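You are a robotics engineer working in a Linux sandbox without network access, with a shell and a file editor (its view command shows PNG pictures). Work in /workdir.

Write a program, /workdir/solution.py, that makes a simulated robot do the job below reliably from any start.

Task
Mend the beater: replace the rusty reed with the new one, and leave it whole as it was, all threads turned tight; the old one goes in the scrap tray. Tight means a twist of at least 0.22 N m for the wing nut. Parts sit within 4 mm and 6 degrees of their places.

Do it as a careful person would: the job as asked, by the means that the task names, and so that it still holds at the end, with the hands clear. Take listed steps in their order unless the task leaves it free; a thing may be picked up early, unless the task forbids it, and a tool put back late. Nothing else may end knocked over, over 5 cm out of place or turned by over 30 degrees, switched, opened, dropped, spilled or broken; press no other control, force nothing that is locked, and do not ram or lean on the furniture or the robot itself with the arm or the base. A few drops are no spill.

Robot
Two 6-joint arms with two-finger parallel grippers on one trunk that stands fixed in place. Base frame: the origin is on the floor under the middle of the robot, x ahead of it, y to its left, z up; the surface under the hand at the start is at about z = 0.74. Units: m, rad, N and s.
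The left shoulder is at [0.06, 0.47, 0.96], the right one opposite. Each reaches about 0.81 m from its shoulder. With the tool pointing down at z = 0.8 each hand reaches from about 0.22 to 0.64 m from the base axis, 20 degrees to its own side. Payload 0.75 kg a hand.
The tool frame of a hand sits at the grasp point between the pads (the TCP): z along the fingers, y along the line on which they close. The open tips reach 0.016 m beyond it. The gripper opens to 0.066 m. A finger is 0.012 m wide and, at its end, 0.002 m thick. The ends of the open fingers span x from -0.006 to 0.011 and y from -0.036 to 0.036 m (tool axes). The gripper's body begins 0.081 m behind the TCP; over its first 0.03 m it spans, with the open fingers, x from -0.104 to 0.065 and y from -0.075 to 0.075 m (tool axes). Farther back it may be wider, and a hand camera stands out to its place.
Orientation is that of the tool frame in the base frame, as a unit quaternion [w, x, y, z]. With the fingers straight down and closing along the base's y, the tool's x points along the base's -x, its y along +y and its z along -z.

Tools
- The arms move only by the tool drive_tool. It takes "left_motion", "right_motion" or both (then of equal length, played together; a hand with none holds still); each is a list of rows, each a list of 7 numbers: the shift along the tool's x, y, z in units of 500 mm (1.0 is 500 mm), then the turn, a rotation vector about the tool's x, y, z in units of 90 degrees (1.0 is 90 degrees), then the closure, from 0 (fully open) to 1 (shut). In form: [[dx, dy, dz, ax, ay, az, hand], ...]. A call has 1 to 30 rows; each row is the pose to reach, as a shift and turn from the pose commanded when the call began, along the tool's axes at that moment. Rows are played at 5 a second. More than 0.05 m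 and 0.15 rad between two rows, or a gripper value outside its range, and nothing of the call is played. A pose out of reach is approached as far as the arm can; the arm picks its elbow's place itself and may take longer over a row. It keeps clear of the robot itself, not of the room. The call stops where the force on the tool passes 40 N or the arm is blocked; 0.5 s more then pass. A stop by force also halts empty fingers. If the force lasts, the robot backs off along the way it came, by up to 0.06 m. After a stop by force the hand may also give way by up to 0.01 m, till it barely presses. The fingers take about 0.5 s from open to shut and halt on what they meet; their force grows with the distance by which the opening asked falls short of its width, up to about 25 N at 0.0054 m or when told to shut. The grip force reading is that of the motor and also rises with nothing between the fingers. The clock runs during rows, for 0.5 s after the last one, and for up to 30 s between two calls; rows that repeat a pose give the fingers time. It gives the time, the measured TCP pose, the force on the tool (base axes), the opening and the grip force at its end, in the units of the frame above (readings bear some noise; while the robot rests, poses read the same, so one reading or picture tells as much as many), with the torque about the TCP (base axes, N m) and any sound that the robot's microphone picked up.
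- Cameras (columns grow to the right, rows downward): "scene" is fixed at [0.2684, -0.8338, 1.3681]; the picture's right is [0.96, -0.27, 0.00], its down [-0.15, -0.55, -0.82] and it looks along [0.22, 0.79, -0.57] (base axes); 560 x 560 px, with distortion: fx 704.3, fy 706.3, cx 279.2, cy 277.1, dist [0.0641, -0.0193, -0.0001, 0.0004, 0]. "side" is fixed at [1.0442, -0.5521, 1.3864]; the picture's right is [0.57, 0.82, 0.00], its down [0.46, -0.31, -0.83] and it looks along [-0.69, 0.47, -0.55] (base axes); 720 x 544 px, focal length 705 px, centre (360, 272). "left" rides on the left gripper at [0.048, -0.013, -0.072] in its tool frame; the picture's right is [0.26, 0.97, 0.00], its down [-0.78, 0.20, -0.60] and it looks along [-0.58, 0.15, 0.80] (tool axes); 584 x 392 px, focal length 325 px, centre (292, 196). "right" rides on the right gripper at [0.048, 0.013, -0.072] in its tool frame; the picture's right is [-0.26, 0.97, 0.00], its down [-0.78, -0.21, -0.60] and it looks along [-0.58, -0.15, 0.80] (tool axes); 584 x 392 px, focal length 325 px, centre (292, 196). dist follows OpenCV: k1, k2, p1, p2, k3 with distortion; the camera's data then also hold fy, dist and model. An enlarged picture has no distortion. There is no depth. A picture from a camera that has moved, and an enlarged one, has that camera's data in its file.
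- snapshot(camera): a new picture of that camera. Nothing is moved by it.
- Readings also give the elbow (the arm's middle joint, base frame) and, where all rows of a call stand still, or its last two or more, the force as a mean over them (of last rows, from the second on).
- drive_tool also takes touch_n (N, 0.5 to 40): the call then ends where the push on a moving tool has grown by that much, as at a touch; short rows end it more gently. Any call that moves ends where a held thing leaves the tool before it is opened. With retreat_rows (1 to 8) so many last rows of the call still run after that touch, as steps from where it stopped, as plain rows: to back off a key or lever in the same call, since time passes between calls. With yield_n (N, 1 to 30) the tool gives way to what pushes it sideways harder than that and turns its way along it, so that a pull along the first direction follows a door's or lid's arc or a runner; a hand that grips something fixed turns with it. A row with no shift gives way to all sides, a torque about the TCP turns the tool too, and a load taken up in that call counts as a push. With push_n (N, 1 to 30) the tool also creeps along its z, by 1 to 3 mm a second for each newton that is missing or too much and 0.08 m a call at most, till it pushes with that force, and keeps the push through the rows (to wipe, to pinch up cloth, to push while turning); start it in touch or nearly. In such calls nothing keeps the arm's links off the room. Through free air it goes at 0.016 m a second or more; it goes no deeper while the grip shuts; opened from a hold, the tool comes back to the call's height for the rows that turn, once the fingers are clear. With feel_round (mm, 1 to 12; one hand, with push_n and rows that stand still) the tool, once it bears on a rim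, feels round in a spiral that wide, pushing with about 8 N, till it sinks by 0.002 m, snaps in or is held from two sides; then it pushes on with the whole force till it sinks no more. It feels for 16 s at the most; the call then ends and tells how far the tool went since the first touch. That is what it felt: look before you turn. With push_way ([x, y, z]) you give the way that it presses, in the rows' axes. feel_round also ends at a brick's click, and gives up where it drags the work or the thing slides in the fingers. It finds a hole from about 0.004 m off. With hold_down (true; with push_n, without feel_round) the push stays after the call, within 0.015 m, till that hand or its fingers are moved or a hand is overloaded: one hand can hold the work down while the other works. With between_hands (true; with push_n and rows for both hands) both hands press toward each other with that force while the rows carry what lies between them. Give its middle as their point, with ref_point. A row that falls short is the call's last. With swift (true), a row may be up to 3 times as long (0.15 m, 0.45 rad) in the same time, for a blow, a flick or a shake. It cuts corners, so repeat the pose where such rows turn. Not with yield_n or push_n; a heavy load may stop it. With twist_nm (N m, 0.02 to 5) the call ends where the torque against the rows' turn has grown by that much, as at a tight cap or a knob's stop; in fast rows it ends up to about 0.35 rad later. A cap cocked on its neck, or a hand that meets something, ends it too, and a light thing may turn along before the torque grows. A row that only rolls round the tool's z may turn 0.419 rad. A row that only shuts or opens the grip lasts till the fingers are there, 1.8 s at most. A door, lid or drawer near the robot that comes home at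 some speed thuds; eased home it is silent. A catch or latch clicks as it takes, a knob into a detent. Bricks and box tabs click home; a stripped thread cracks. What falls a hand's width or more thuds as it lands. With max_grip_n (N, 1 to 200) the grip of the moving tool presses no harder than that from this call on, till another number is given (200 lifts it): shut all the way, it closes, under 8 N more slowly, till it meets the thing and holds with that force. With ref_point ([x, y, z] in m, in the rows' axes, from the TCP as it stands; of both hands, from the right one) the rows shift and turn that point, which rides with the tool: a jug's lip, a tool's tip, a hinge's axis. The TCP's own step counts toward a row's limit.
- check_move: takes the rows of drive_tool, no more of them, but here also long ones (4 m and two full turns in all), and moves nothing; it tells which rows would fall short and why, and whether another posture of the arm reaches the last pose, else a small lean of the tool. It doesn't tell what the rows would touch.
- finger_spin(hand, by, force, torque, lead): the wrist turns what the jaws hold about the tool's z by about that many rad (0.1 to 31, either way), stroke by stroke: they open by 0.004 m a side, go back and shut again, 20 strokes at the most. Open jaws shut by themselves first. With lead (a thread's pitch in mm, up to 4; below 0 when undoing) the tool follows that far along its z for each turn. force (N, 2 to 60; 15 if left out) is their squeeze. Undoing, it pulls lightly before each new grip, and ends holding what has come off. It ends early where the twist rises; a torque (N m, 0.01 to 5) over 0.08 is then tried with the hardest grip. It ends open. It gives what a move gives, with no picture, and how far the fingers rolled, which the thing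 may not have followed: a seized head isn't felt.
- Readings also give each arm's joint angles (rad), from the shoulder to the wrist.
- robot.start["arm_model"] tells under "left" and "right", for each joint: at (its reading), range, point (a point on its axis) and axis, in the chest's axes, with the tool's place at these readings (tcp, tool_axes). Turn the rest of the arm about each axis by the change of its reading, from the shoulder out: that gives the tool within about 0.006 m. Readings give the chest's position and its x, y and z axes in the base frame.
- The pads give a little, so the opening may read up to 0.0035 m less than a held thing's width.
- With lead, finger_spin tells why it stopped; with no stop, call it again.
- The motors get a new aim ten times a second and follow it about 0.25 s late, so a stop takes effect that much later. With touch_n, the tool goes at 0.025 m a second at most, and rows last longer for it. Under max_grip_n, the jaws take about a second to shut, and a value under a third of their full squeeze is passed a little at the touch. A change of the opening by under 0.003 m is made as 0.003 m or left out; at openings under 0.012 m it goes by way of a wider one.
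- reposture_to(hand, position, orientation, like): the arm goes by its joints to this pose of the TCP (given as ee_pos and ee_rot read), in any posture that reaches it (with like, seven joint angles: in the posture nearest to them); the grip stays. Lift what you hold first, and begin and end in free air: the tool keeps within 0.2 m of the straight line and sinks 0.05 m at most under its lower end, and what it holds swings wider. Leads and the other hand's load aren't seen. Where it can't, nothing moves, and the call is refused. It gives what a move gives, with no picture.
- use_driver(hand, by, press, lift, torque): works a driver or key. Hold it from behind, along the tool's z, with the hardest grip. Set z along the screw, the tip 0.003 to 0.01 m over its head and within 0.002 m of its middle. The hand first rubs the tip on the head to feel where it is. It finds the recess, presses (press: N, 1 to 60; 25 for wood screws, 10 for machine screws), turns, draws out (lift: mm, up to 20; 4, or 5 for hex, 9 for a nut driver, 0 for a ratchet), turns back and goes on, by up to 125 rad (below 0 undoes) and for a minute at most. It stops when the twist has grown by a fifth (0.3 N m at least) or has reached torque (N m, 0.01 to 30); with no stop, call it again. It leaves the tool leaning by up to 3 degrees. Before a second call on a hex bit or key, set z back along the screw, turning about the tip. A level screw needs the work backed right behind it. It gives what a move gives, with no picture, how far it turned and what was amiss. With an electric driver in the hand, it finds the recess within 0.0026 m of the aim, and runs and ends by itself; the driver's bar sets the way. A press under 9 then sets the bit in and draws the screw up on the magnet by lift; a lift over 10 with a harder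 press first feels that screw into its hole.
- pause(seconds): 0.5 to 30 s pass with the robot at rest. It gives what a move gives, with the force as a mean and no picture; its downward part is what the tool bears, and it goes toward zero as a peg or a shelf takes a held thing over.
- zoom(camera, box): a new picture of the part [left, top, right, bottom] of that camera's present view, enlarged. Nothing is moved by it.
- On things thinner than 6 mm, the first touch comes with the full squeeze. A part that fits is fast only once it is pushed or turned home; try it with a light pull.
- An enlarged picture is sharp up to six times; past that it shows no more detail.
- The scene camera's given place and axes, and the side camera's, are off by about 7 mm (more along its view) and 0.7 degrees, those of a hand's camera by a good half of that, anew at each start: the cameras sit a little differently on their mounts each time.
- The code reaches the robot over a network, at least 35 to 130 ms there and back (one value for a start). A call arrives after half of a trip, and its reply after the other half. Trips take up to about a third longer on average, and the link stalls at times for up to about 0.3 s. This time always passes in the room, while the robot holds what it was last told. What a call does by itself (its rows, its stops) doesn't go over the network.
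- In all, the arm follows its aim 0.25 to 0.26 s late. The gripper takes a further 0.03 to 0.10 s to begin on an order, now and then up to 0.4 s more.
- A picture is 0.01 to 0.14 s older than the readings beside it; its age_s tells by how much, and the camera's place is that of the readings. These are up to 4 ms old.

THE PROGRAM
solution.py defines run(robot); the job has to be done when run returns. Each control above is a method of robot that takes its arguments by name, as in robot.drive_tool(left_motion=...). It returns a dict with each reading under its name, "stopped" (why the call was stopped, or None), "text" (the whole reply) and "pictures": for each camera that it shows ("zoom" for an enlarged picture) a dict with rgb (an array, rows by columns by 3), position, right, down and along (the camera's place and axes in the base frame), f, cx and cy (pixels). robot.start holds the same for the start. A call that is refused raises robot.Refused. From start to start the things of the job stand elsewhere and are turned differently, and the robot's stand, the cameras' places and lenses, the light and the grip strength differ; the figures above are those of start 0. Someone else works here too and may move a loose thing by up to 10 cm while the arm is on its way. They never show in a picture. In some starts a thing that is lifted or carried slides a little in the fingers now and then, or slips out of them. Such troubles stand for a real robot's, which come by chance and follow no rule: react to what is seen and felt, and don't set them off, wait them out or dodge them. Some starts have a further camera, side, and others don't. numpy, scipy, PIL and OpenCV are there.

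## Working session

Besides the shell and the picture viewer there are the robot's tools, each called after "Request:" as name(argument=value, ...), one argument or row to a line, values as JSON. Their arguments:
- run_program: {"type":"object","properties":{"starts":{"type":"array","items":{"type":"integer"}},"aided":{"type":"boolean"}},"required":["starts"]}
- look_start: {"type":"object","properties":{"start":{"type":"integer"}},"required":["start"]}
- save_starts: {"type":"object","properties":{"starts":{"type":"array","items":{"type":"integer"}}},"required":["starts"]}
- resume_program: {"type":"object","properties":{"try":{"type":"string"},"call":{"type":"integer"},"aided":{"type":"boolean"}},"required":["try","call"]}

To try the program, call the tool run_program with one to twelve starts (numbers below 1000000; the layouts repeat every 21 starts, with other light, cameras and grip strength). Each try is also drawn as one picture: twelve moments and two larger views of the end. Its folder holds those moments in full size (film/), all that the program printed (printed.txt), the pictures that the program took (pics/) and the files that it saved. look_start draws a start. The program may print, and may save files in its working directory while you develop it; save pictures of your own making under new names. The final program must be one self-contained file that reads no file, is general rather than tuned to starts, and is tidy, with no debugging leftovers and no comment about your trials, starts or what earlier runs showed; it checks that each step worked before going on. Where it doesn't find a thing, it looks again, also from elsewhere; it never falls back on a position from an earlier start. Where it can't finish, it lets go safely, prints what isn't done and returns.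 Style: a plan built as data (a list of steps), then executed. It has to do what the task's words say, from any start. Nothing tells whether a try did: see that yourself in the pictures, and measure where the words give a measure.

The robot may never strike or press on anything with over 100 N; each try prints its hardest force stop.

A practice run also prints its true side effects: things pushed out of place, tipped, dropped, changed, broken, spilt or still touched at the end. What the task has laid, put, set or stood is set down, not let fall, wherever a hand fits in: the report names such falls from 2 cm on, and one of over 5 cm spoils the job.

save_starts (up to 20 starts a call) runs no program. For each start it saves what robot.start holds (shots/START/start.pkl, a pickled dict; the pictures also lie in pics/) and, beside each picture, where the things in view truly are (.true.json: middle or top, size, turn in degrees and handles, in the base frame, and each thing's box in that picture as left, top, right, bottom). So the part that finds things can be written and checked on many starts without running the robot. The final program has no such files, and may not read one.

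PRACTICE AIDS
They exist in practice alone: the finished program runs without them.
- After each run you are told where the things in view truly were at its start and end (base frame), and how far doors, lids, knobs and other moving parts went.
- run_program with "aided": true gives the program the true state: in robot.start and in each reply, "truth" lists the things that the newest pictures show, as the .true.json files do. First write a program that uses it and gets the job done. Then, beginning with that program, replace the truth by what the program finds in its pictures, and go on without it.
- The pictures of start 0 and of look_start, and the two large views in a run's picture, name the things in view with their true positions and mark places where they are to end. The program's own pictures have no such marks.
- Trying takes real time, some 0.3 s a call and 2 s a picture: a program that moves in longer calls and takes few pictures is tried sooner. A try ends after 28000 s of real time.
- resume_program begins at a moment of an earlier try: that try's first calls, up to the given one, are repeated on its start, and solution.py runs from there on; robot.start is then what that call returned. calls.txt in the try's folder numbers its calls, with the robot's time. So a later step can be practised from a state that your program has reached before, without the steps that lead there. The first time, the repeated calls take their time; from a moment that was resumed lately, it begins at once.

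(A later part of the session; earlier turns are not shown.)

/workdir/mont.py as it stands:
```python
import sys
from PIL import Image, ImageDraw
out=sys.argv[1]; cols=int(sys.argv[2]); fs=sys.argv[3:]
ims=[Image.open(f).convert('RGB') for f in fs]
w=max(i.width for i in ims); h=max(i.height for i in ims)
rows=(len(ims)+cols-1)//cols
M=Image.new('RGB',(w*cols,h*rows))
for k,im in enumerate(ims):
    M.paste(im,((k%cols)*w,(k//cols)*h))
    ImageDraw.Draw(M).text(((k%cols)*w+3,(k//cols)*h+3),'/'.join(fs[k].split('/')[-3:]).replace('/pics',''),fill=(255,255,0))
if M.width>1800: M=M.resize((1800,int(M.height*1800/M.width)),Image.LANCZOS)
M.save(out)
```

```bash
cd /workdir; cut -c1-215 runs/004_start18/printed.txt | sed -n 1,100p | sed 's/ right t / /; s/w 0.066.*q/q/' | cut -c1-190; ls runs/004_start18 runs/004_start18/pics | grep -v json | tr '\n' ' '
```

```text
 left t 1.8 p [0.2823 0.3294 1.0491] err mm [ 2.3 -0.6 -0.9] deg [-0.23  0.23  0.12] F [4.2, -2.9, 3.0] T [0.07, 0.25, 0.05] w 0.0659 0.0 q [0.564, -0.305, 0.0, 1.927, 0.0, 1.536, 0.562]
0 3.2 p [ 0.312  -0.1657  1.0418] err mm [0.1 0.  0.2] deg [0. 0. 0.] F [-1.4, -1.0, -1.4] T [0.17, -0.03, 0.0] w 0.0659 0.0 q [0.88, 0.131, 0.0, 1.466, 0.0, 1.56, 0.876]
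0.5 5.0 p [ 0.312  -0.1657  1.0418] err mm [0.1 0.  0.2] deg [0. 0. 0.] F [0.0, -0.9, 0.0] T [0.05, 0.04, -0.01] w 0.033 0.0 q [0.88, 0.133, 0.0, 1.466, 0.0, 1.56, 0.876]
0.8 6.7 p [ 0.312  -0.1657  1.0418] err mm [0.1 0.  0.2] deg [0. 0. 0.] F [-0.1, -0.7, -0.8] T [0.01, 0.05, -0.02] w 0.0131 0.1 q [0.88, 0.133, 0.0, 1.466, 0.0, 1.56, 0.876]
1 8.3 p [ 0.312  -0.1658  1.0418] err mm [ 0.1 -0.1  0.2] deg [-0.11 -0.    0.  ] F [-1.6, -1.6, -2.0] T [0.18, -0.07, 0.03] w 0.0 25.5 q [0.88, 0.133, 0.0, 1.466, 0.0, 1.56, 0.876]
taken
 11.9 p [ 0.3577 -0.1006  1.0005] err mm [-2.3 -0.6  0.5] deg [-0.34  0.11  0.11] F [-7.2, -7.4, -4.3] T [0.13, -0.06, 0.02] w 0.0659 0.1 q [0.894, 0.415, 0.0, 1.19, -0.002, 1.541, 0.89]
 13.2 p [ 0.4111 -0.1335  0.9525] err mm [1.1 0.5 2.5] deg [ 0.11 -0.46 -0.11] F [1.7, 1.8, 3.5] T [-0.14, 0.08, -0.02] w 0.0659 0.0 q [0.766, 0.469, 0.0, 1.262, -0.003, 1.403, 0.766]
 15.3 p [ 0.4098 -0.1339  0.9508] err mm [-0.2  0.1  0.8] deg [ 0.    0.   -0.33] F [-7.2, -5.9, -1.3] T [0.11, -0.16, -0.02] w 0.0659 0.0 q [0.766, 0.473, 0.0, 1.265, 0.0, 1.407, -0.016]
 17.4 p [ 0.41   -0.1337  0.9508] err mm [0.  0.3 0.8] deg [ 0.    0.   -0.32] F [-1.0, -0.2, -0.3] T [-0.05, 0.03, -0.01] w 0.0659 0.0 q [0.764, 0.473, 0.0, 1.264, 0.0, 1.405, -0.801]
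 19.5 p [ 0.4099 -0.1338  0.9506] err mm [-0.1  0.2  0.6] deg [ 0.04  0.11 -0.18] F [-0.9, -1.1, 1.1] T [0.03, -0.04, -0.01] w 0.0659 0.0 q [0.764, 0.473, 0.0, 1.264, 0.0, 1.405, -1.588]
 21.6 p [ 0.41   -0.1338  0.9506] err mm [0.  0.2 0.6] deg [ 0.    0.11 -0.26] F [-5.5, -4.3, -1.1] T [-0.01, 0.0, -0.03] w 0.0659 0.0 q [0.764, 0.473, 0.0, 1.264, 0.0, 1.405, -2.354]
 24.9 p [ 0.411  -0.1324  0.9262] err mm [1.  1.6 6.2] deg [ 0.41 -0.24  0.16] F [1.6, 1.8, 4.0] T [-0.06, 0.17, -0.02] w 0.0659 0.0 q [0.766, 0.49, 0.0, 1.319, 0.0, 1.325, -0.808]
 25.8 p [ 0.4081 -0.1358  0.9383] err mm [ -1.9  -1.8 -11.7] deg [-1.05  1.22  0.16] F [-0.5, -0.2, -4.5] T [0.14, -0.07, -0.01] w 0.0659 0.0 q [0.764, 0.49, 0.0, 1.276, 0.0, 1.401, -0.808]
 27.2 p [ 0.4072 -0.0292  0.9496] err mm [-2.8  0.8 -0.4] deg [-0.32  0.16  0.16] F [-9.8, -12.4, -3.2] T [0.12, 0.0, 0.04] w 0.0659 0.0 q [0.904, 0.846, 0.0, 0.607, -0.002, 1.693, -0.672]
 30.8 p [ 0.3311 -0.0488  0.9217] err mm [ 1.1  1.2 -8.3] deg [-0.94  0.3   0.07] F [5.6, 11.6, -0.7] T [-0.01, 0.11, -0.04] w 0.0659 0.1 q [1.124, 0.456, 0.0, 1.433, -0.349, 1.138, 1.246]
(0, 1) 35.0 p [ 0.3799 -0.1006  0.9598] err mm [-2.1 -0.6 -0.2] deg [-0.08  0.08 -0.08] F [-8.1, -8.1, -2.7] T [0.07, -0.16, 0.0] w 0.0659 0.0 q [0.857, 0.482, 0.0, 1.218, -0.002, 1.445, -0.
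(0, 1) 35.8 p [ 0.382  -0.1004  0.96  ] err mm [-2.  -0.4  0. ] deg [-0.08  0.08 -0.08] F [-8.2, -9.2, -3.2] T [0.09, -0.19, -0.04] w 0.0659 0.1 q [0.853, 0.487, 0.0, 1.21, -0.002, 1.449, -0
(0, 1) 36.6 p [ 0.3847 -0.0996  0.9602] err mm [-1.3  0.4  0.2] deg [-0.08  0.08 -0.08] F [-7.3, -8.3, -2.9] T [0.1, -0.22, 0.01] w 0.0659 0.0 q [0.852, 0.496, 0.0, 1.194, 0.0, 1.454, -0.717
(0, 1) 37.4 p [ 0.3869 -0.0999  0.9592] err mm [-1.1  0.1 -0.8] deg [-0.08  0.08 -0.16] F [-8.5, -8.6, -3.1] T [0.04, -0.16, -0.03] w 0.0659 0.1 q [0.848, 0.503, 0.0, 1.187, 0.0, 1.456, -0.7
(0, 1) 38.2 p [ 0.3884 -0.1002  0.9602] err mm [-1.6 -0.2  0.2] deg [-0.08  0.08 -0.16] F [-8.3, -8.5, -3.2] T [0.09, -0.2, -0.01] w 0.0659 0.0 q [0.845, 0.503, 0.0, 1.182, 0.0, 1.461, -0.72
(0, 1) 39.0 p [ 0.3905 -0.1     0.9598] err mm [-1.5  0.  -0.2] deg [-0.24  0.08 -0.16] F [-7.8, -9.2, -1.9] T [0.07, -0.19, 0.01] w 0.0659 0.1 q [0.841, 0.511, 0.0, 1.169, 0.0, 1.466, -0.72
(0, -1) 39.8 p [ 0.3906 -0.0999  0.9599] err mm [ 0.6  0.1 -0.1] deg [-0.24  0.08 -0.16] F [-0.8, -1.2, 0.1] T [-0.03, -0.11, -0.01] w 0.0659 0.1 q [0.841, 0.511, 0.0, 1.169, 0.0, 1.466, -0.
(0, -1) 40.6 p [ 0.3903 -0.1007  0.9588] err mm [ 2.3 -0.7 -1.2] deg [-0.32  0.16 -0.16] F [5.8, 6.0, 2.7] T [-0.21, 0.09, 0.03] w 0.0659 0.2 q [0.841, 0.511, 0.0, 1.173, 0.0, 1.464, -0.726]
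(0, -1) 41.4 p [ 0.3894 -0.1009  0.9571] err mm [ 3.4 -0.9 -2.9] deg [-0.41  0.24 -0.16] F [6.2, 7.8, 2.6] T [-0.24, 0.02, 0.0] w 0.0659 0.0 q [0.843, 0.511, 0.0, 1.18, 0.0, 1.461, -0.726]
(0, -1) 42.2 p [ 0.3866 -0.1011  0.9535] err mm [ 2.6 -1.1 -6.5] deg [-0.73  0.57 -0.16] F [8.6, 9.1, 1.8] T [-0.17, 0.06, 0.04] w 0.0659 0.0 q [0.846, 0.511, 0.0, 1.192, 0.0, 1.456, -0.723]
(0, -1) 43.0 p [ 0.3856 -0.101   0.9523] err mm [ 3.6 -1.  -7.7] deg [-0.81  0.65 -0.16] F [8.7, 10.2, 1.7] T [-0.18, 0.07, 0.01] w 0.0659 0.0 q [0.848, 0.51, 0.0, 1.197, 0.0, 1.454, -0.721]
(0, -1) 43.8 p [ 0.3825 -0.1011  0.9514] err mm [ 2.5 -1.1 -8.6] deg [-0.81  0.81 -0.16] F [10.4, 10.3, 1.4] T [-0.16, 0.05, 0.04] w 0.0659 0.0 q [0.852, 0.504, 0.0, 1.21, 0.0, 1.449, -0.717
(0, -1) 44.6 p [ 0.3805 -0.1005  0.952 ] err mm [ 2.5 -0.5 -8. ] deg [-0.81  0.65 -0.16] F [9.4, 9.3, 1.3] T [-0.19, 0.09, 0.04] w 0.0659 0.1 q [0.857, 0.501, 0.0, 1.215, 0.0, 1.447, -0.712]
(0, -1) 45.4 p [ 0.3781 -0.1009  0.9519] err mm [ 2.1 -0.9 -8.1] deg [-0.81  0.65 -0.16] F [9.2, 10.3, 0.3] T [-0.17, 0.1, 0.01] w 0.0659 0.0 q [0.859, 0.494, 0.0, 1.227, 0.0, 1.442, -0.71]
(0, -1) 46.2 p [ 0.3756 -0.1002  0.9514] err mm [ 1.6 -0.2 -8.6] deg [-0.81  0.81 -0.16] F [10.5, 10.7, 1.4] T [-0.14, 0.09, 0.04] w 0.0659 0.0 q [0.864, 0.49, 0.0, 1.234, 0.0, 1.438, -0.705
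(1, 1) 47.0 p [ 0.375  -0.0997  0.9516] err mm [ 1.  -1.7 -8.4] deg [-0.81  0.65 -0.16] F [5.3, 5.7, -0.1] T [-0.1, 0.06, -0.01] w 0.0659 0.1 q [0.866, 0.489, 0.0, 1.234, 0.0, 1.438, -0.703]
(1, 1) 47.8 p [ 0.3735 -0.0983  0.953 ] err mm [-0.5 -2.3 -7. ] deg [-0.81  0.65 -0.16] F [-2.8, -4.2, -4.5] T [0.1, -0.17, 0.0] w 0.0659 0.2 q [0.869, 0.489, 0.0, 1.229, 0.0, 1.443, -0.698]
(1, 1) 48.6 p [ 0.3745 -0.0969  0.9556] err mm [ 0.5 -2.9 -4.4] deg [-0.65  0.49 -0.16] F [-4.5, -5.1, -2.6] T [0.09, -0.13, 0.01] w 0.0659 0.0 q [0.871, 0.489, 0.0, 1.222, 0.0, 1.445, -0.69
(1, 1) 49.4 p [ 0.3741 -0.0944  0.9589] err mm [ 0.1 -2.4 -1.1] deg [-0.32  0.32 -0.16] F [-5.9, -7.4, -3.7] T [0.1, -0.15, 0.03] w 0.0659 0.1 q [0.874, 0.489, 0.0, 1.21, 0.0, 1.45, -0.695]
(1, 1) 50.2 p [ 0.3746 -0.0918  0.9607] err mm [ 0.6 -1.8  0.7] deg [-0.08  0.08 -0.16] F [-6.9, -9.4, -2.4] T [0.1, -0.15, 0.03] w 0.0659 0.1 q [0.876, 0.494, 0.0, 1.197, 0.0, 1.456, -0.691
(1, 1) 51.0 p [ 0.3754 -0.0902  0.9608] err mm [ 1.4 -2.2  0.8] deg [-0.08  0.08 -0.16] F [-7.1, -9.9, -2.3] T [0.13, -0.16, 0.01] w 0.0659 0.2 q [0.878, 0.501, 0.0, 1.185, 0.0, 1.459, -0.68
(1, -1) 51.8 p [ 0.3754 -0.0901  0.9608] err mm [ 1.4 -0.1  0.8] deg [-0.08  0.08 -0.16] F [-2.0, -1.6, -0.2] T [-0.02, -0.03, 0.0] w 0.0659 0.0 q [0.878, 0.501, 0.0, 1.183, 0.0, 1.459, -0.6
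(1, -1) 52.6 p [ 0.3749 -0.0906  0.9587] err mm [ 0.9  1.4 -1.3] deg [-0.08  0.24 -0.16] F [4.5, 6.1, 2.3] T [-0.16, 0.11, -0.02] w 0.0659 0.0 q [0.878, 0.501, 0.0, 1.192, 0.0, 1.454, -0.689
(1, -1) 53.4 p [ 0.3744 -0.0913  0.9575] err mm [ 0.4  2.7 -2.5] deg [-0.32  0.32 -0.16] F [5.7, 7.8, 2.0] T [-0.13, 0.1, 0.01] w 0.0659 0.0 q [0.878, 0.501, 0.0, 1.196, 0.0, 1.454, -0.689]
(1, -1) 54.1 p [ 0.3734 -0.0932  0.9543] err mm [-0.6  2.8 -5.7] deg [-0.73  0.57 -0.16] F [7.6, 10.2, 2.0] T [-0.16, 0.08, -0.02] w 0.0659 0.1 q [0.876, 0.499, 0.0, 1.206, 0.0, 1.452, -0.69
(1, -1) 54.9 p [ 0.3743 -0.0956  0.9528] err mm [ 0.3  2.4 -7.2] deg [-0.81  0.65 -0.16] F [9.4, 10.7, 1.6] T [-0.12, 0.09, -0.03] w 0.0659 0.0 q [0.873, 0.499, 0.0, 1.215, 0.0, 1.449, -0.69
(1, -1) 55.7 p [ 0.3733 -0.0981  0.9523] err mm [-0.7  1.9 -7.7] deg [-0.81  0.65 -0.16] F [8.8, 10.9, 0.7] T [-0.15, 0.09, -0.02] w 0.0659 0.0 q [0.871, 0.49, 0.0, 1.23, 0.0, 1.442, -0.698]
(1, -1) 56.5 p [ 0.3738 -0.1005  0.9519] err mm [-0.2  1.5 -8.1] deg [-0.81  0.65 -0.16] F [9.2, 10.6, 1.1] T [-0.16, 0.08, -0.02] w 0.0659 0.1 q [0.866, 0.483, 0.0, 1.243, 0.0, 1.436, -0.70
(1, -1) 57.3 p [ 0.3737 -0.1019  0.9517] err mm [-0.3  2.1 -8.3] deg [-0.81  0.65 -0.16] F [9.4, 10.5, 1.2] T [-0.14, 0.1, -0.01] w 0.0659 0.0 q [0.864, 0.478, 0.0, 1.25, 0.0, 1.431, -0.705]
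(1, -1) 58.1 p [ 0.3742 -0.1041  0.9527] err mm [ 0.2  1.9 -7.3] deg [-0.81  0.65 -0.16] F [8.9, 11.0, 0.2] T [-0.18, 0.1, -0.05] w 0.0659 0.2 q [0.86, 0.473, 0.0, 1.257, 0.0, 1.431, -0.709]
(2, 1) 58.9 p [ 0.374  -0.1042  0.9533] err mm [ 0.   1.8 -8.7] deg [-0.73  0.73 -0.16] F [6.3, 8.3, -0.8] T [0.1, -0.13, -0.02] w 0.0659 0.0 q [0.86, 0.471, 0.0, 1.257, 0.0, 1.431, -0.709]
(2, 1) 59.7 p [ 0.3732 -0.1053  0.9538] err mm [ -0.8   0.7 -10.2] deg [-1.05  0.89 -0.16] F [3.0, 5.5, -2.1] T [0.14, -0.14, -0.02] w 0.0659 0.1 q [0.86, 0.471, 0.0, 1.257, 0.0, 1.436, -0.7
(2, 1) 60.5 p [ 0.3729 -0.1058  0.955 ] err mm [ -1.1   0.2 -11. ] deg [-1.05  0.89 -0.16] F [2.4, 4.3, -3.7] T [0.12, -0.17, -0.02] w 0.0659 0.0 q [0.86, 0.469, 0.0, 1.257, 0.0, 1.442, -0.7
(2, 1) 61.3 p [ 0.3722 -0.1066  0.9564] err mm [ -1.8  -0.6 -11.6] deg [-1.13  0.97 -0.16] F [-0.9, -0.8, -4.1] T [0.13, -0.13, 0.0] w 0.0659 0.0 q [0.86, 0.466, 0.0, 1.255, 0.0, 1.447, -0.7
(2, 1) 62.1 p [ 0.3727 -0.1064  0.9579] err mm [ -1.3  -0.4 -12.1] deg [-1.13  0.97 -0.16] F [-0.8, -0.7, -4.9] T [0.09, -0.1, 0.01] w 0.0659 0.0 q [0.86, 0.466, 0.0, 1.25, 0.0, 1.452, -0.70
(2, 1) 62.9 p [ 0.3729 -0.1061  0.9609] err mm [ -1.1  -0.1 -11.1] deg [-1.13  0.97 -0.16] F [-0.8, -0.4, -4.9] T [0.08, -0.13, -0.03] w 0.0659 0.1 q [0.86, 0.466, 0.0, 1.241, 0.0, 1.461, -0
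(2, -1) 63.7 p [ 0.3733 -0.1057  0.9612] err mm [-0.7  0.3 -8.8] deg [-0.97  0.97 -0.16] F [5.4, 6.9, -0.9] T [-0.18, 0.1, -0.04] w 0.0659 0.1 q [0.86, 0.466, 0.0, 1.241, 0.0, 1.459, -0.709]
(2, -1) 64.5 p [ 0.3741 -0.1047  0.9615] err mm [ 0.1  1.3 -6.5] deg [-0.57  0.57 -0.16] F [6.9, 7.9, 1.1] T [-0.16, 0.08, -0.02] w 0.0659 0.1 q [0.86, 0.464, 0.0, 1.241, 0.0, 1.452, -0.709]
(2, -1) 65.3 p [ 0.3743 -0.1044  0.9612] err mm [ 0.3  1.6 -4.8] deg [-0.49  0.49 -0.16] F [7.8, 9.3, 1.9] T [-0.16, 0.1, -0.03] w 0.0659 0.1 q [0.86, 0.464, 0.0, 1.243, 0.0, 1.449, -0.709]
(2, -1) 66.1 p [ 0.3746 -0.1037  0.9608] err mm [ 0.6  2.3 -3.2] deg [-0.4   0.4  -0.08] F [4.5, 6.2, 1.3] T [-0.18, 0.06, 0.01] w 0.0659 0.0 q [0.86, 0.464, 0.0, 1.244, 0.0, 1.443, -0.709]
(2, -1) 66.9 p [ 0.3747 -0.1041  0.9598] err mm [ 0.7  1.9 -2.2] deg [-0.24  0.41 -0.16] F [7.3, 7.1, 2.1] T [-0.13, 0.06, 0.0] w 0.0659 0.1 q [0.86, 0.464, 0.0, 1.248, 0.0, 1.44, -0.709]
(2, -1) 67.7 p [ 0.374  -0.1047  0.9559] err mm [ 0.   1.3 -4.1] deg [-0.4   0.4  -0.08] F [7.6, 7.8, 1.9] T [-0.17, 0.11, -0.02] w 0.0659 0.0 q [0.86, 0.464, 0.0, 1.262, 0.0, 1.428, -0.709]
(2, -1) 68.5 p [ 0.3743 -0.1046  0.9545] err mm [ 0.3  1.4 -3.5] deg [-0.24  0.41 -0.16] F [6.4, 7.7, 2.6] T [-0.18, 0.07, 0.0] w 0.0659 0.0 q [0.86, 0.464, 0.0, 1.267, 0.0, 1.421, -0.709]
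(2, -1) 69.2 p [ 0.374  -0.1049  0.9528] err mm [ 0.   1.1 -3.2] deg [-0.32  0.32 -0.16] F [5.9, 7.3, 2.1] T [-0.15, 0.1, 0.01] w 0.0659 0.0 q [0.86, 0.463, 0.0, 1.272, 0.0, 1.414, -0.709]
(2, -1) 70.0 p [ 0.3743 -0.1046  0.9527] err mm [ 0.3  1.4 -1.3] deg [-0.16  0.32 -0.16] F [4.7, 5.5, 2.0] T [-0.15, 0.07, 0.01] w 0.0659 0.1 q [0.86, 0.463, 0.0, 1.272, 0.0, 1.412, -0.709]
 74.6 p [ 0.3655 -0.0885  0.8765] err mm [0.5 1.5 6.5] deg [ 0.23 -0.23  0.34] F [0.4, 2.2, 2.4] T [-0.07, 0.12, -0.05] w 0.0 25.6 q [0.895, 0.552, 0.0, 1.388, 0.0, 1.197, 0.89]
 76.5 p [ 0.3728 -0.0896  0.8713] err mm [-2.2  0.4  1.3] deg [-0.34  0.11  0.11] F [-7.4, -8.7, -0.3] T [0.19, -0.07, -0.01] w 0.0 25.3 q [0.883, 0.578, 0.0, 1.361, -0.002, 1.208, 0.881]
[{'name': 'loom beater', 'centre': [0.41, -0.005, 0.813], 'size': [0.3, 0.09, 0.147], 'yaw': -90.0, 'tilt': 0, 'foot_top_z': [0.74, 0.887]}]
 77.7 p [ 0.3773 -0.0894  0.8711] err mm [-1.7  0.6  1.1] deg [-0.34  0.11  0.11] F [-7.2, -9.4, -0.5] T [0.16, -0.08, -0.04] w 0.0 25.8 q [0.876, 0.588, 0.0, 1.344, -0.002, 1.215, 0.874]
[{'name': 'loom beater', 'centre': [0.41, -0.005, 0.813], 'size': [0.3, 0.09, 0.147], 'yaw': -90.0, 'tilt': 0, 'foot_top_z': [0.74, 0.887]}]
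 78.9 p [ 0.3805 -0.0903  0.8707] err mm [-2.5 -0.3  0.7] deg [-0.34  0.11  0.11] F [-7.1, -7.7, 0.0] T [0.17, -0.07, -0.03] w 0.0 25.2 q [0.871, 0.593, 0.0, 1.335, -0.002, 1.22, 0.869]
[{'name': 'loom beater', 'centre': [0.41, -0.005, 0.813], 'size': [0.3, 0.09, 0.147], 'yaw': -90.0, 'tilt': 0, 'foot_top_z': [0.74, 0.887]}]
 80.1 p [ 0.3834 -0.0901  0.8701] err mm [-3.6 -0.1  0.1] deg [-0.46  0.34  0.23] F [-9.9, -10.6, 1.2] T [0.11, -0.17, 0.01] w 0.0 25.5 q [0.866, 0.604, 0.0, 1.319, -0.002, 1.229, 0.862]
[{'name': 'loom beater', 'centre': [0.41, -0.005, 0.813], 'size': [0.3, 0.09, 0.147], 'yaw': -90.0, 'tilt': 0, 'foot_top_z': [0.74, 0.887]}]
 81.3 p [ 0.3849 -0.088   0.8706] err mm [-6.1  2.   0.6] deg [-0.46  0.34  0.57] F [-9.4, -9.6, 0.6] T [0.11, -0.23, 0.02] w 0.0 25.5 q [0.866, 0.613, 0.0, 1.302, -0.002, 1.237, 0.855]
[{'name': 'loom beater', 'centre': [0.411, -0.005, 0.814], 'size': [0.3, 0.09, 0.147], 'yaw': -90.0, 'tilt': 1, 'foot_top_z': [0.74, 0.888]}]
 82.5 p [ 0.3875 -0.0861  0.8714] err mm [-7.5  3.9  1.4] deg [-0.46  0.23  0.8 ] F [-10.5, -10.0, 1.2] T [0.12, -0.21, 0.0] w 0.0 25.5 q [0.866, 0.621, 0.0, 1.285, -0.002, 1.246, 0.852]
[{'name': 'loom beater', 'centre': [0.412, -0.005, 0.814], 'size': [0.3, 0.09, 0.147], 'yaw': -90.0, 'tilt': 2, 'foot_top_z': [0.74, 0.889]}]
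 83.7 p [ 0.3905 -0.086   0.8722] err mm [-8.5  4.   2.2] deg [-0.34  0.23  1.03] F [-10.5, -9.6, 1.7] T [0.15, -0.2, 0.02] w 0.0 25.4 q [0.86, 0.625, 0.0, 1.272, 0.0, 1.251, 0.843]
[{'name': 'loom beater', 'centre': [0.414, -0.005, 0.815], 'size': [0.3, 0.09, 0.147], 'yaw': -90.0, 'tilt': 3, 'foot_top_z': [0.74, 0.891]}]
 84.9 p [ 0.3947 -0.0851  0.8729] err mm [-8.3  4.9  2.9] deg [-0.23  0.11  1.03] F [-9.8, -8.6, 2.7] T [0.11, -0.22, 0.04] w 0.0 25.4 q [0.855, 0.635, 0.0, 1.251, 0.0, 1.26, 0.836]
[{'name': 'loom beater', 'centre': [0.417, -0.005, 0.816], 'size': [0.3, 0.09, 0.147], 'yaw': -90.0, 'tilt': 5, 'foot_top_z': [0.739, 0.893]}]
 86.0 p [ 0.3634 -0.09    0.8632] err mm [-1.6  0.  -6.8] deg [-1.03  0.69  0.23] F [7.7, 9.0, -1.7] T [-0.07, 0.15, -0.04] w 0.0 25.6 q [0.897, 0.579, 0.0, 1.388, 0.0, 1.196, 0.894]
STOP stopped in row 1 (right hand): the force on the tool changed by as much as was asked; the commanded pose now lies on the row's line, as far along as the tool got
clock: 87.1
left_ee_pos: [0.2812, 0.3311, 1.0489]
left_ee_rot: [-0.004, 0.0, 1.0, 0.004]
left_force: [-0.6, -0.7, 0.2]
left_torque: [0.0, 0.0, 0.01]
left_width: 0.0659
left_gripper_force: 0.0
left_joint angles: [0.562, -0.314, 0.0, 1.936, -0.002, 1.532, 0.56]
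left_elbow: [0.029, 0.4889, 1.2641]
right_ee_pos: [0.3652, -0.0889, 0.8658]
right_ee_rot: [-0.004, -0.003, 1.0, -0.007]
right_force: [3.8, 4.3, 1.5]
right_torque: [-0.12, 0.13, 0.02]
right_width: 0.0
right_gripper_force: 25.7
right_joint angles: [0.895, 0.578, 0.0, 1.379, -0.002, 1.201, 0.89]
right_elbow: [0.194, -0.3029, 1.179]
right joints allow a turn about the tool's z of: [2.094, -3.84]
chest position: [-0.0, 0.0, 0.9601]
chest axes: [[1.0, 0.0, 0.0], [0.0, 1.0, 0.0], [0.0, 0.0, 1.0]]
runs/004_start18: calls.txt film film.png log.pkl pics printed.txt solution.py  runs/004_start18/pics: 000_left.png 000_right.png 000_scene.png 000_side.png 003_right.png 005_right.png 008_right.png 010_right.png 011_zoom.png 015_right.png 017_right.png 020_right.png 022_right.png 024_right.png 027_right.png 029_right.png 031_right.png 034_right.png 036_right.png 093_side.png 104_side.png 
```

```bash
cd /workdir; P=runs/004_start18/pics; python3 mont.py /tmp/a.png 3 $P/{003,008,010}_right.png $P/011_zoom.png $P/{015,017,020,022,024,029,034,036}_right.png
```

```text
(no output)
```

View /tmp/a.png

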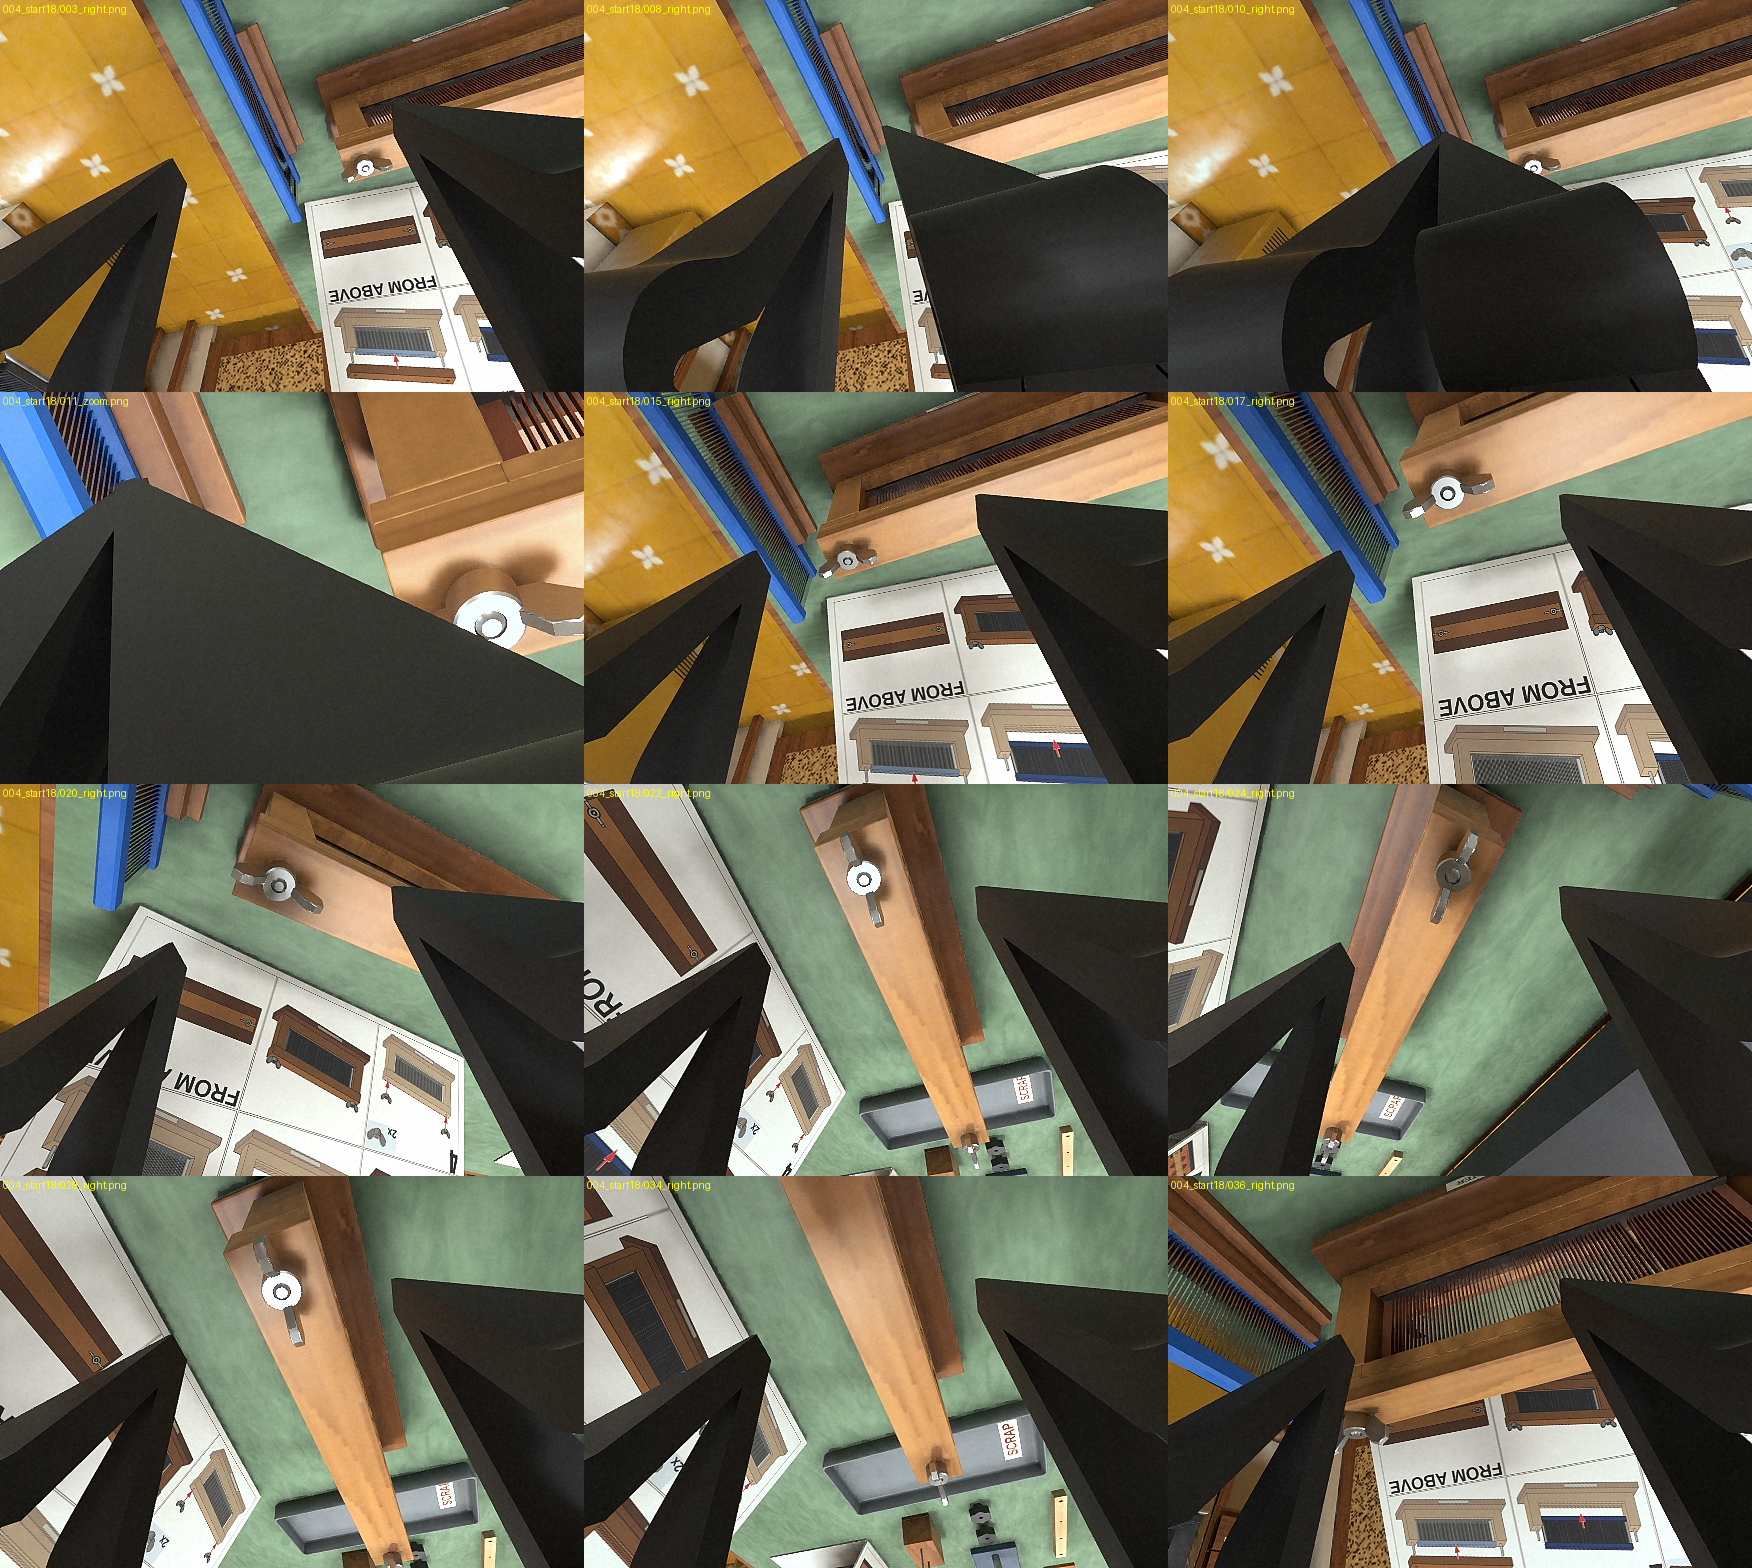

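```bash
cd /workdir; cat > dev/pic.py <<'E'
import json,numpy as np,cv2,glob,pickle
np.set_printoptions(precision=4,suppress=True,linewidth=200)
def load(f):
    f=f.replace('.png','')
    d=json.load(open(f+'.json')); d['rgb']=cv2.imread(f+'.png')[:,:,::-1].copy()
    for k in('position','right','down','along'): d[k]=np.array(d[k])
    return d
def ray(d,u,v):
    return d['right']*(u-d['cx'])/d['f']+d['down']*(v-d['cy'])/d.get('fy',d['f'])+d['along']
def onz(d,u,v,z):
    r=ray(d,u,v); return d['position']+r*(z-d['position'][2])/r[2]
def proj(d,P):
    q=np.atleast_2d(P)-d['position']; z=q@d['along']
    return np.c_[q@d['right']/z*d['f']+d['cx'],q@d['down']/z*d.get('fy',d['f'])+d['cy']]
E
cat > /tmp/t.py <<'E'
import sys; sys.path.insert(0,'/workdir/dev')
from pic import *
from scipy.optimize import least_squares
from scipy.spatial.transform import Rotation as Ro
P='/workdir/runs/003_start0/pics/'
d=load(P+'000_right'); print('table corner',onz(d,110,33,0.74),onz(d,265,320,0.74),onz(d,215,0,0.74))
z6=load(P+'006_zoom'); z7=load(P+'007_zoom'); z8=load(P+'008_zoom')
B=np.array([0.51,-0.155,0])
# known points
obs=[(z7,(907-720,527),(0.045,-0.15,0.74)),(z7,(1339-720,304),(0.045,0.15,0.74)),(z7,(823-720,426),(-0.045,-0.15,0.74)),
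(z6,(287,347),(0.017,-0.146,0.875)),(z6,(206,258),(-0.017,-0.146,0.875)),(z7,(1320-720,103),(0.017,0.146,0.875)),(z6,(293,432),(0.017,-0.146,0.851))]
def mod(d,x):
    R=Ro.from_rotvec(x[:3]).as_matrix(); e=dict(d)
    for k in('right','down','along'): e[k]=R@d[k]
    e['position']=d['position']+x[3:]; return e
f=lambda x:np.r_[np.concatenate([proj(mod(d,x),B+p)[0]-uv for d,uv,p in obs]),x[:3]/0.012,x[3:]/0.008]
s=least_squares(f,np.zeros(6)); print(s.x,s.fun)
z6,z7,z8=[mod(d,s.x) for d in(z6,z7,z8)]
def on(d,u,v,ax,val):
    r=ray(d,u,v); return (d['position']+r*(val+B[ax]-d['position'][ax])/r[ax]-B)*1e3
print('base top corner',on(z7,903-720,502,0,0.045),on(z7,1339-720,286,0,0.045))
print('seam',on(z6,290,399,0,0.017),on(z6,415,344,0,0.017),on(z6,416,380,0,0.017))
print('post corner',on(z6,313,428,0,0.017),on(z6,320,540,0,0.017),on(z7,890-720,465,2,0.754),on(z7,860-720,433,2,0.754),on(z7,932-720,444,2,0.754),on(z7,1302-720,262,2,0.754))
print('rail',on(z7,930-720,411,0,0.017),on(z7,1271-720,243,0,0.017),on(z7,1279-720,157,0,0.017))
print('nut top centre',on(z6,314,226,0,0),'wingtips',on(z6,385,157,0,0),on(z6,402,172,0,0),on(z6,403,197,0,0),on(z6,356,240,0,0),on(z6,338,212,0,0),on(z6,364,164,0,0),on(z6,222,230,0,0),on(z6,240,214,0,0))
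E
python3 /tmp/t.py
```

```text
table corner [ 0.2542 -0.4576  0.74  ] [ 0.9373 -0.4551  0.74  ] [ 0.2544 -0.3059  0.74  ]
[-0.0122 -0.0035  0.0002  0.0126  0.0042  0.0148] [-0.4956  3.7291 -1.8361  0.3593  2.4774 -1.4054 -1.4383 -0.2463  0.2222 -2.7755 -0.3685 -0.5039  1.316   2.0689 -1.0151 -0.2922  0.0187  1.5725  0.5205  1.8441]
base top corner [  45.     -150.472   762.3273] [ 45.     149.6658 754.938 ]
seam [  17.     -146.1643  860.8261] [  17.     -116.7456  860.4484] [  17.     -117.1405  850.5939]
post corner [  17.     -141.67    850.3323] [  17.     -142.5417  818.7381] [  12.7853 -140.4801  754.    ] [ -16.2953 -142.6299  754.    ] [  12.8085 -114.6654  754.    ] [ 15.1418 146.8832 754.    ]
rail [  17.     -116.5739  783.7543] [ 17.     117.7152 784.6362] [ 17.     118.0852 848.3254]
nut top centre [   0.     -129.0239  886.5468] wingtips [   0.     -111.5685  896.5278] [   0.     -107.9154  890.7827] [   0.     -108.1177  884.1467] [   0.     -119.7657  878.1898] [   0.     -123.3207  887.5061] [   0.     -116.4924  897.0133] [   0.     -149.4118  895.5292] [   0.     -145.129   897.6384]
```

```bash
cd /workdir; python3 - <<'E'
import pickle
for i in range(21):
    s=pickle.load(open(f'shots/{i}/start.pkl','rb'))
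    print(i,[(c,p['rgb'].shape[:2],p['f'],p.get('model')) for c,p in s['pictures'].items()])
E
python3 - <<'E'
import numpy as np, pickle
from scipy.spatial.transform import Rotation as Ro
np.set_printoptions(precision=4,suppress=True,linewidth=200)
def Rq(q): return Ro.from_quat([q[1],q[2],q[3],q[0]]).as_matrix()
for i in (0,5,18):
  s=pickle.load(open(f'/workdir/shots/{i}/start.pkl','rb'))
  for h in('left','right'):
    p=s['pictures'][h]; R=Rq(s[h+'_ee_rot']); print(h,R.T@(p['position']-s[h+'_ee_pos']),R.T@p['right'],R.T@p['down'],R.T@p['along'])
    m=s['arm_model'][h]
    # undo to zero angles
    pts=np.array(m['point']);ax=np.array(m['axis']);T=np.array(m['tcp']);A=np.array(m['tool_axes'])
    for j in (0,1,3,4,5,6):
        Rj=Ro.from_rotvec(-ax[j]/np.linalg.norm(ax[j])*m['at'][j]).as_matrix()
        c=pts[j].copy(); pts[j+1:]=(pts[j+1:]-c)@Rj.T+c; ax[j+1:]=ax[j+1:]@Rj.T; T=Rj@(T-c)+c; A=A@Rj.T
    if i<6: print(pts[[0,1,3,4,5,6]].tolist().__repr__()[:0],pts[[0,1,3,4,5,6]].ravel(),'\n',ax[[0,1,3,4,5,6]].ravel().round(3),'\n',T,A.ravel())
E
```

```text
0 [('scene', (560, 560), 704.3, 'radial'), ('right', (392, 584), 325.2, None), ('left', (392, 584), 325.2, None), ('side', (544, 720), 705.3, None)]
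1 [('scene', (560, 560), 574.8, 'radial'), ('right', (392, 584), 325.2, None), ('left', (392, 584), 325.2, None), ('side', (544, 720), 611.2, None)]
2 [('scene', (560, 560), 642.8, 'radial'), ('right', (392, 584), 325.2, None), ('left', (392, 584), 325.2, None), ('side', (544, 720), 659.0, None)]
3 [('scene', (560, 560), 740.8, 'radial'), ('right', (392, 584), 325.2, None), ('left', (392, 584), 325.2, None), ('side', (544, 720), 671.8, None)]
4 [('scene', (560, 560), 585.8, 'radial'), ('right', (392, 584), 325.2, None), ('left', (392, 584), 325.2, None), ('side', (544, 720), 553.2, None)]
5 [('scene', (560, 560), 574.4, 'radial'), ('right', (392, 584), 325.2, None), ('left', (392, 584), 325.2, None), ('side', (544, 720), 745.4, None)]
6 [('scene', (560, 560), 555.3, 'radial'), ('right', (392, 584), 325.2, None), ('left', (392, 584), 325.2, None), ('side', (544, 720), 747.3, None)]
7 [('scene', (560, 560), 740.8, 'radial'), ('right', (392, 584), 325.2, None), ('left', (392, 584), 325.2, None), ('side', (544, 720), 641.1, None)]
8 [('scene', (560, 560), 602.3, 'radial'), ('right', (392, 584), 325.2, None), ('left', (392, 584), 325.2, None), ('side', (544, 720), 747.3, None)]
9 [('scene', (560, 560), 740.8, 'radial'), ('right', (392, 584), 325.2, None), ('left', (392, 584), 325.2, None), ('side', (544, 720), 580.2, None)]
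10 [('scene', (560, 560), 740.8, 'radial'), ('right', (392, 584), 325.2, None), ('left', (392, 584), 325.2, None), ('side', (544, 720), 718.0, None)]
11 [('scene', (560, 560), 585.2, 'radial'), ('right', (392, 584), 325.2, None), ('left', (392, 584), 325.2, None), ('side', (544, 720), 696.2, None)]
12 [('scene', (560, 560), 740.8, 'radial'), ('right', (392, 584), 325.2, None), ('left', (392, 584), 325.2, None), ('side', (544, 720), 747.3, None)]
13 [('scene', (560, 560), 740.8, 'radial'), ('right', (392, 584), 325.2, None), ('left', (392, 584), 325.2, None), ('side', (544, 720), 607.2, None)]
14 [('scene', (560, 560), 577.0, 'radial'), ('right', (392, 584), 325.2, None), ('left', (392, 584), 325.2, None), ('side', (544, 720), 747.3, None)]
15 [('scene', (560, 560), 579.6, 'radial'), ('right', (392, 584), 325.2, None), ('left', (392, 584), 325.2, None), ('side', (544, 720), 630.2, None)]
16 [('scene', (560, 560), 604.6, 'radial'), ('right', (392, 584), 325.2, None), ('left', (392, 584), 325.2, None), ('side', (544, 720), 614.2, None)]
17 [('scene', (560, 560), 740.8, 'radial'), ('right', (392, 584), 325.2, None), ('left', (392, 584), 325.2, None), ('side', (544, 720), 722.2, None)]
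18 [('scene', (560, 560), 648.4, 'radial'), ('right', (392, 584), 325.2, None), ('left', (392, 584), 325.2, None), ('side', (544, 720), 694.3, None)]
19 [('scene', (560, 560), 740.8, 'radial'), ('right', (392, 584), 325.2, None), ('left', (392, 584), 325.2, None), ('side', (544, 720), 747.3, None)]
20 [('scene', (560, 560), 656.5, 'radial'), ('right', (392, 584), 325.2, None), ('left', (392, 584), 325.2, None), ('side', (544, 720), 630.5, None)]
left [ 0.0475 -0.0117 -0.0722] [ 0.2555  0.9668 -0.0007] [-0.7753  0.2045 -0.5977] [-0.5776  0.1533  0.8018]
 [ 0.06    0.47   -0.0481  0.06    0.47    0.      0.1195  0.47    0.3     0.1195  0.47    0.5     0.1195  0.47    0.6     0.1196  0.47    0.7047] 
 [ 0.  0. -1.  0.  1.  0.  0.  1. -0.  0. -0. -1.  0.  1.  0.  0.  0. -1.] 
 [0.1195 0.4699 0.7998] [ 1.     -0.0008  0.001   0.0008  1.      0.0001 -0.0009 -0.      1.    ]
right [ 0.0489  0.012  -0.0723] [-0.2578  0.9662  0.0001] [-0.775  -0.2067 -0.5971] [-0.5769 -0.154   0.8022]
 [ 0.06   -0.47   -0.048   0.06   -0.47    0.      0.1195 -0.47    0.3     0.1196 -0.47    0.5     0.1196 -0.47    0.6     0.1196 -0.47    0.7047] 
 [ 0.  0.  1.  0.  1.  0.  0.  1.  0.  0. -0.  1.  0.  1. -0. -0.  0.  1.] 
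 [ 0.1196 -0.47    0.7997] [ 1.      0.0008  0.0008 -0.0007  1.     -0.     -0.0008  0.      1.    ]
left [ 0.0482 -0.0116 -0.0725] [0.2551 0.9669 0.001 ] [-0.7761  0.2054 -0.5961] [-0.5766  0.1512  0.8029]
 [ 0.06    0.47   -0.048   0.06    0.47    0.      0.1195  0.47    0.3     0.1195  0.47    0.5     0.1195  0.47    0.6     0.1194  0.47    0.7047] 
 [ 0.  0. -1.  0.  1.  0.  0.  1.  0.  0. -0. -1.  0.  1. -0.  0. -0. -1.] 
 [0.1193 0.47   0.7997] [ 1.     -0.0009  0.0009  0.0009  1.     -0.0001 -0.001   0.0001  1.    ]
right [ 0.0487  0.0121 -0.0723] [-0.2563  0.9666  0.0007] [-0.7744 -0.2049 -0.5986] [-0.5785 -0.154   0.801 ]
 [ 0.06   -0.47   -0.0481  0.06   -0.47    0.      0.1195 -0.47    0.3     0.1195 -0.47    0.5     0.1195 -0.47    0.6001  0.1196 -0.47    0.7048] 
 [ 0.  0.  1. -0.  1.  0. -0.  1.  0. -0.  0.  1. -0.  1. -0. -0.  0.  1.] 
 [ 0.1195 -0.4699  0.7998] [ 1.      0.0009  0.0009 -0.0009  1.     -0.     -0.0009  0.      1.    ]
left [ 0.0471 -0.0121 -0.0728] [0.2561 0.9667 0.0002] [-0.7762  0.2058 -0.5959] [-0.576   0.1524  0.8031]
right [ 0.0493  0.0125 -0.0721] [-0.2567  0.9665  0.001 ] [-0.7758 -0.2055 -0.5966] [-0.5763 -0.1539  0.8026]
```

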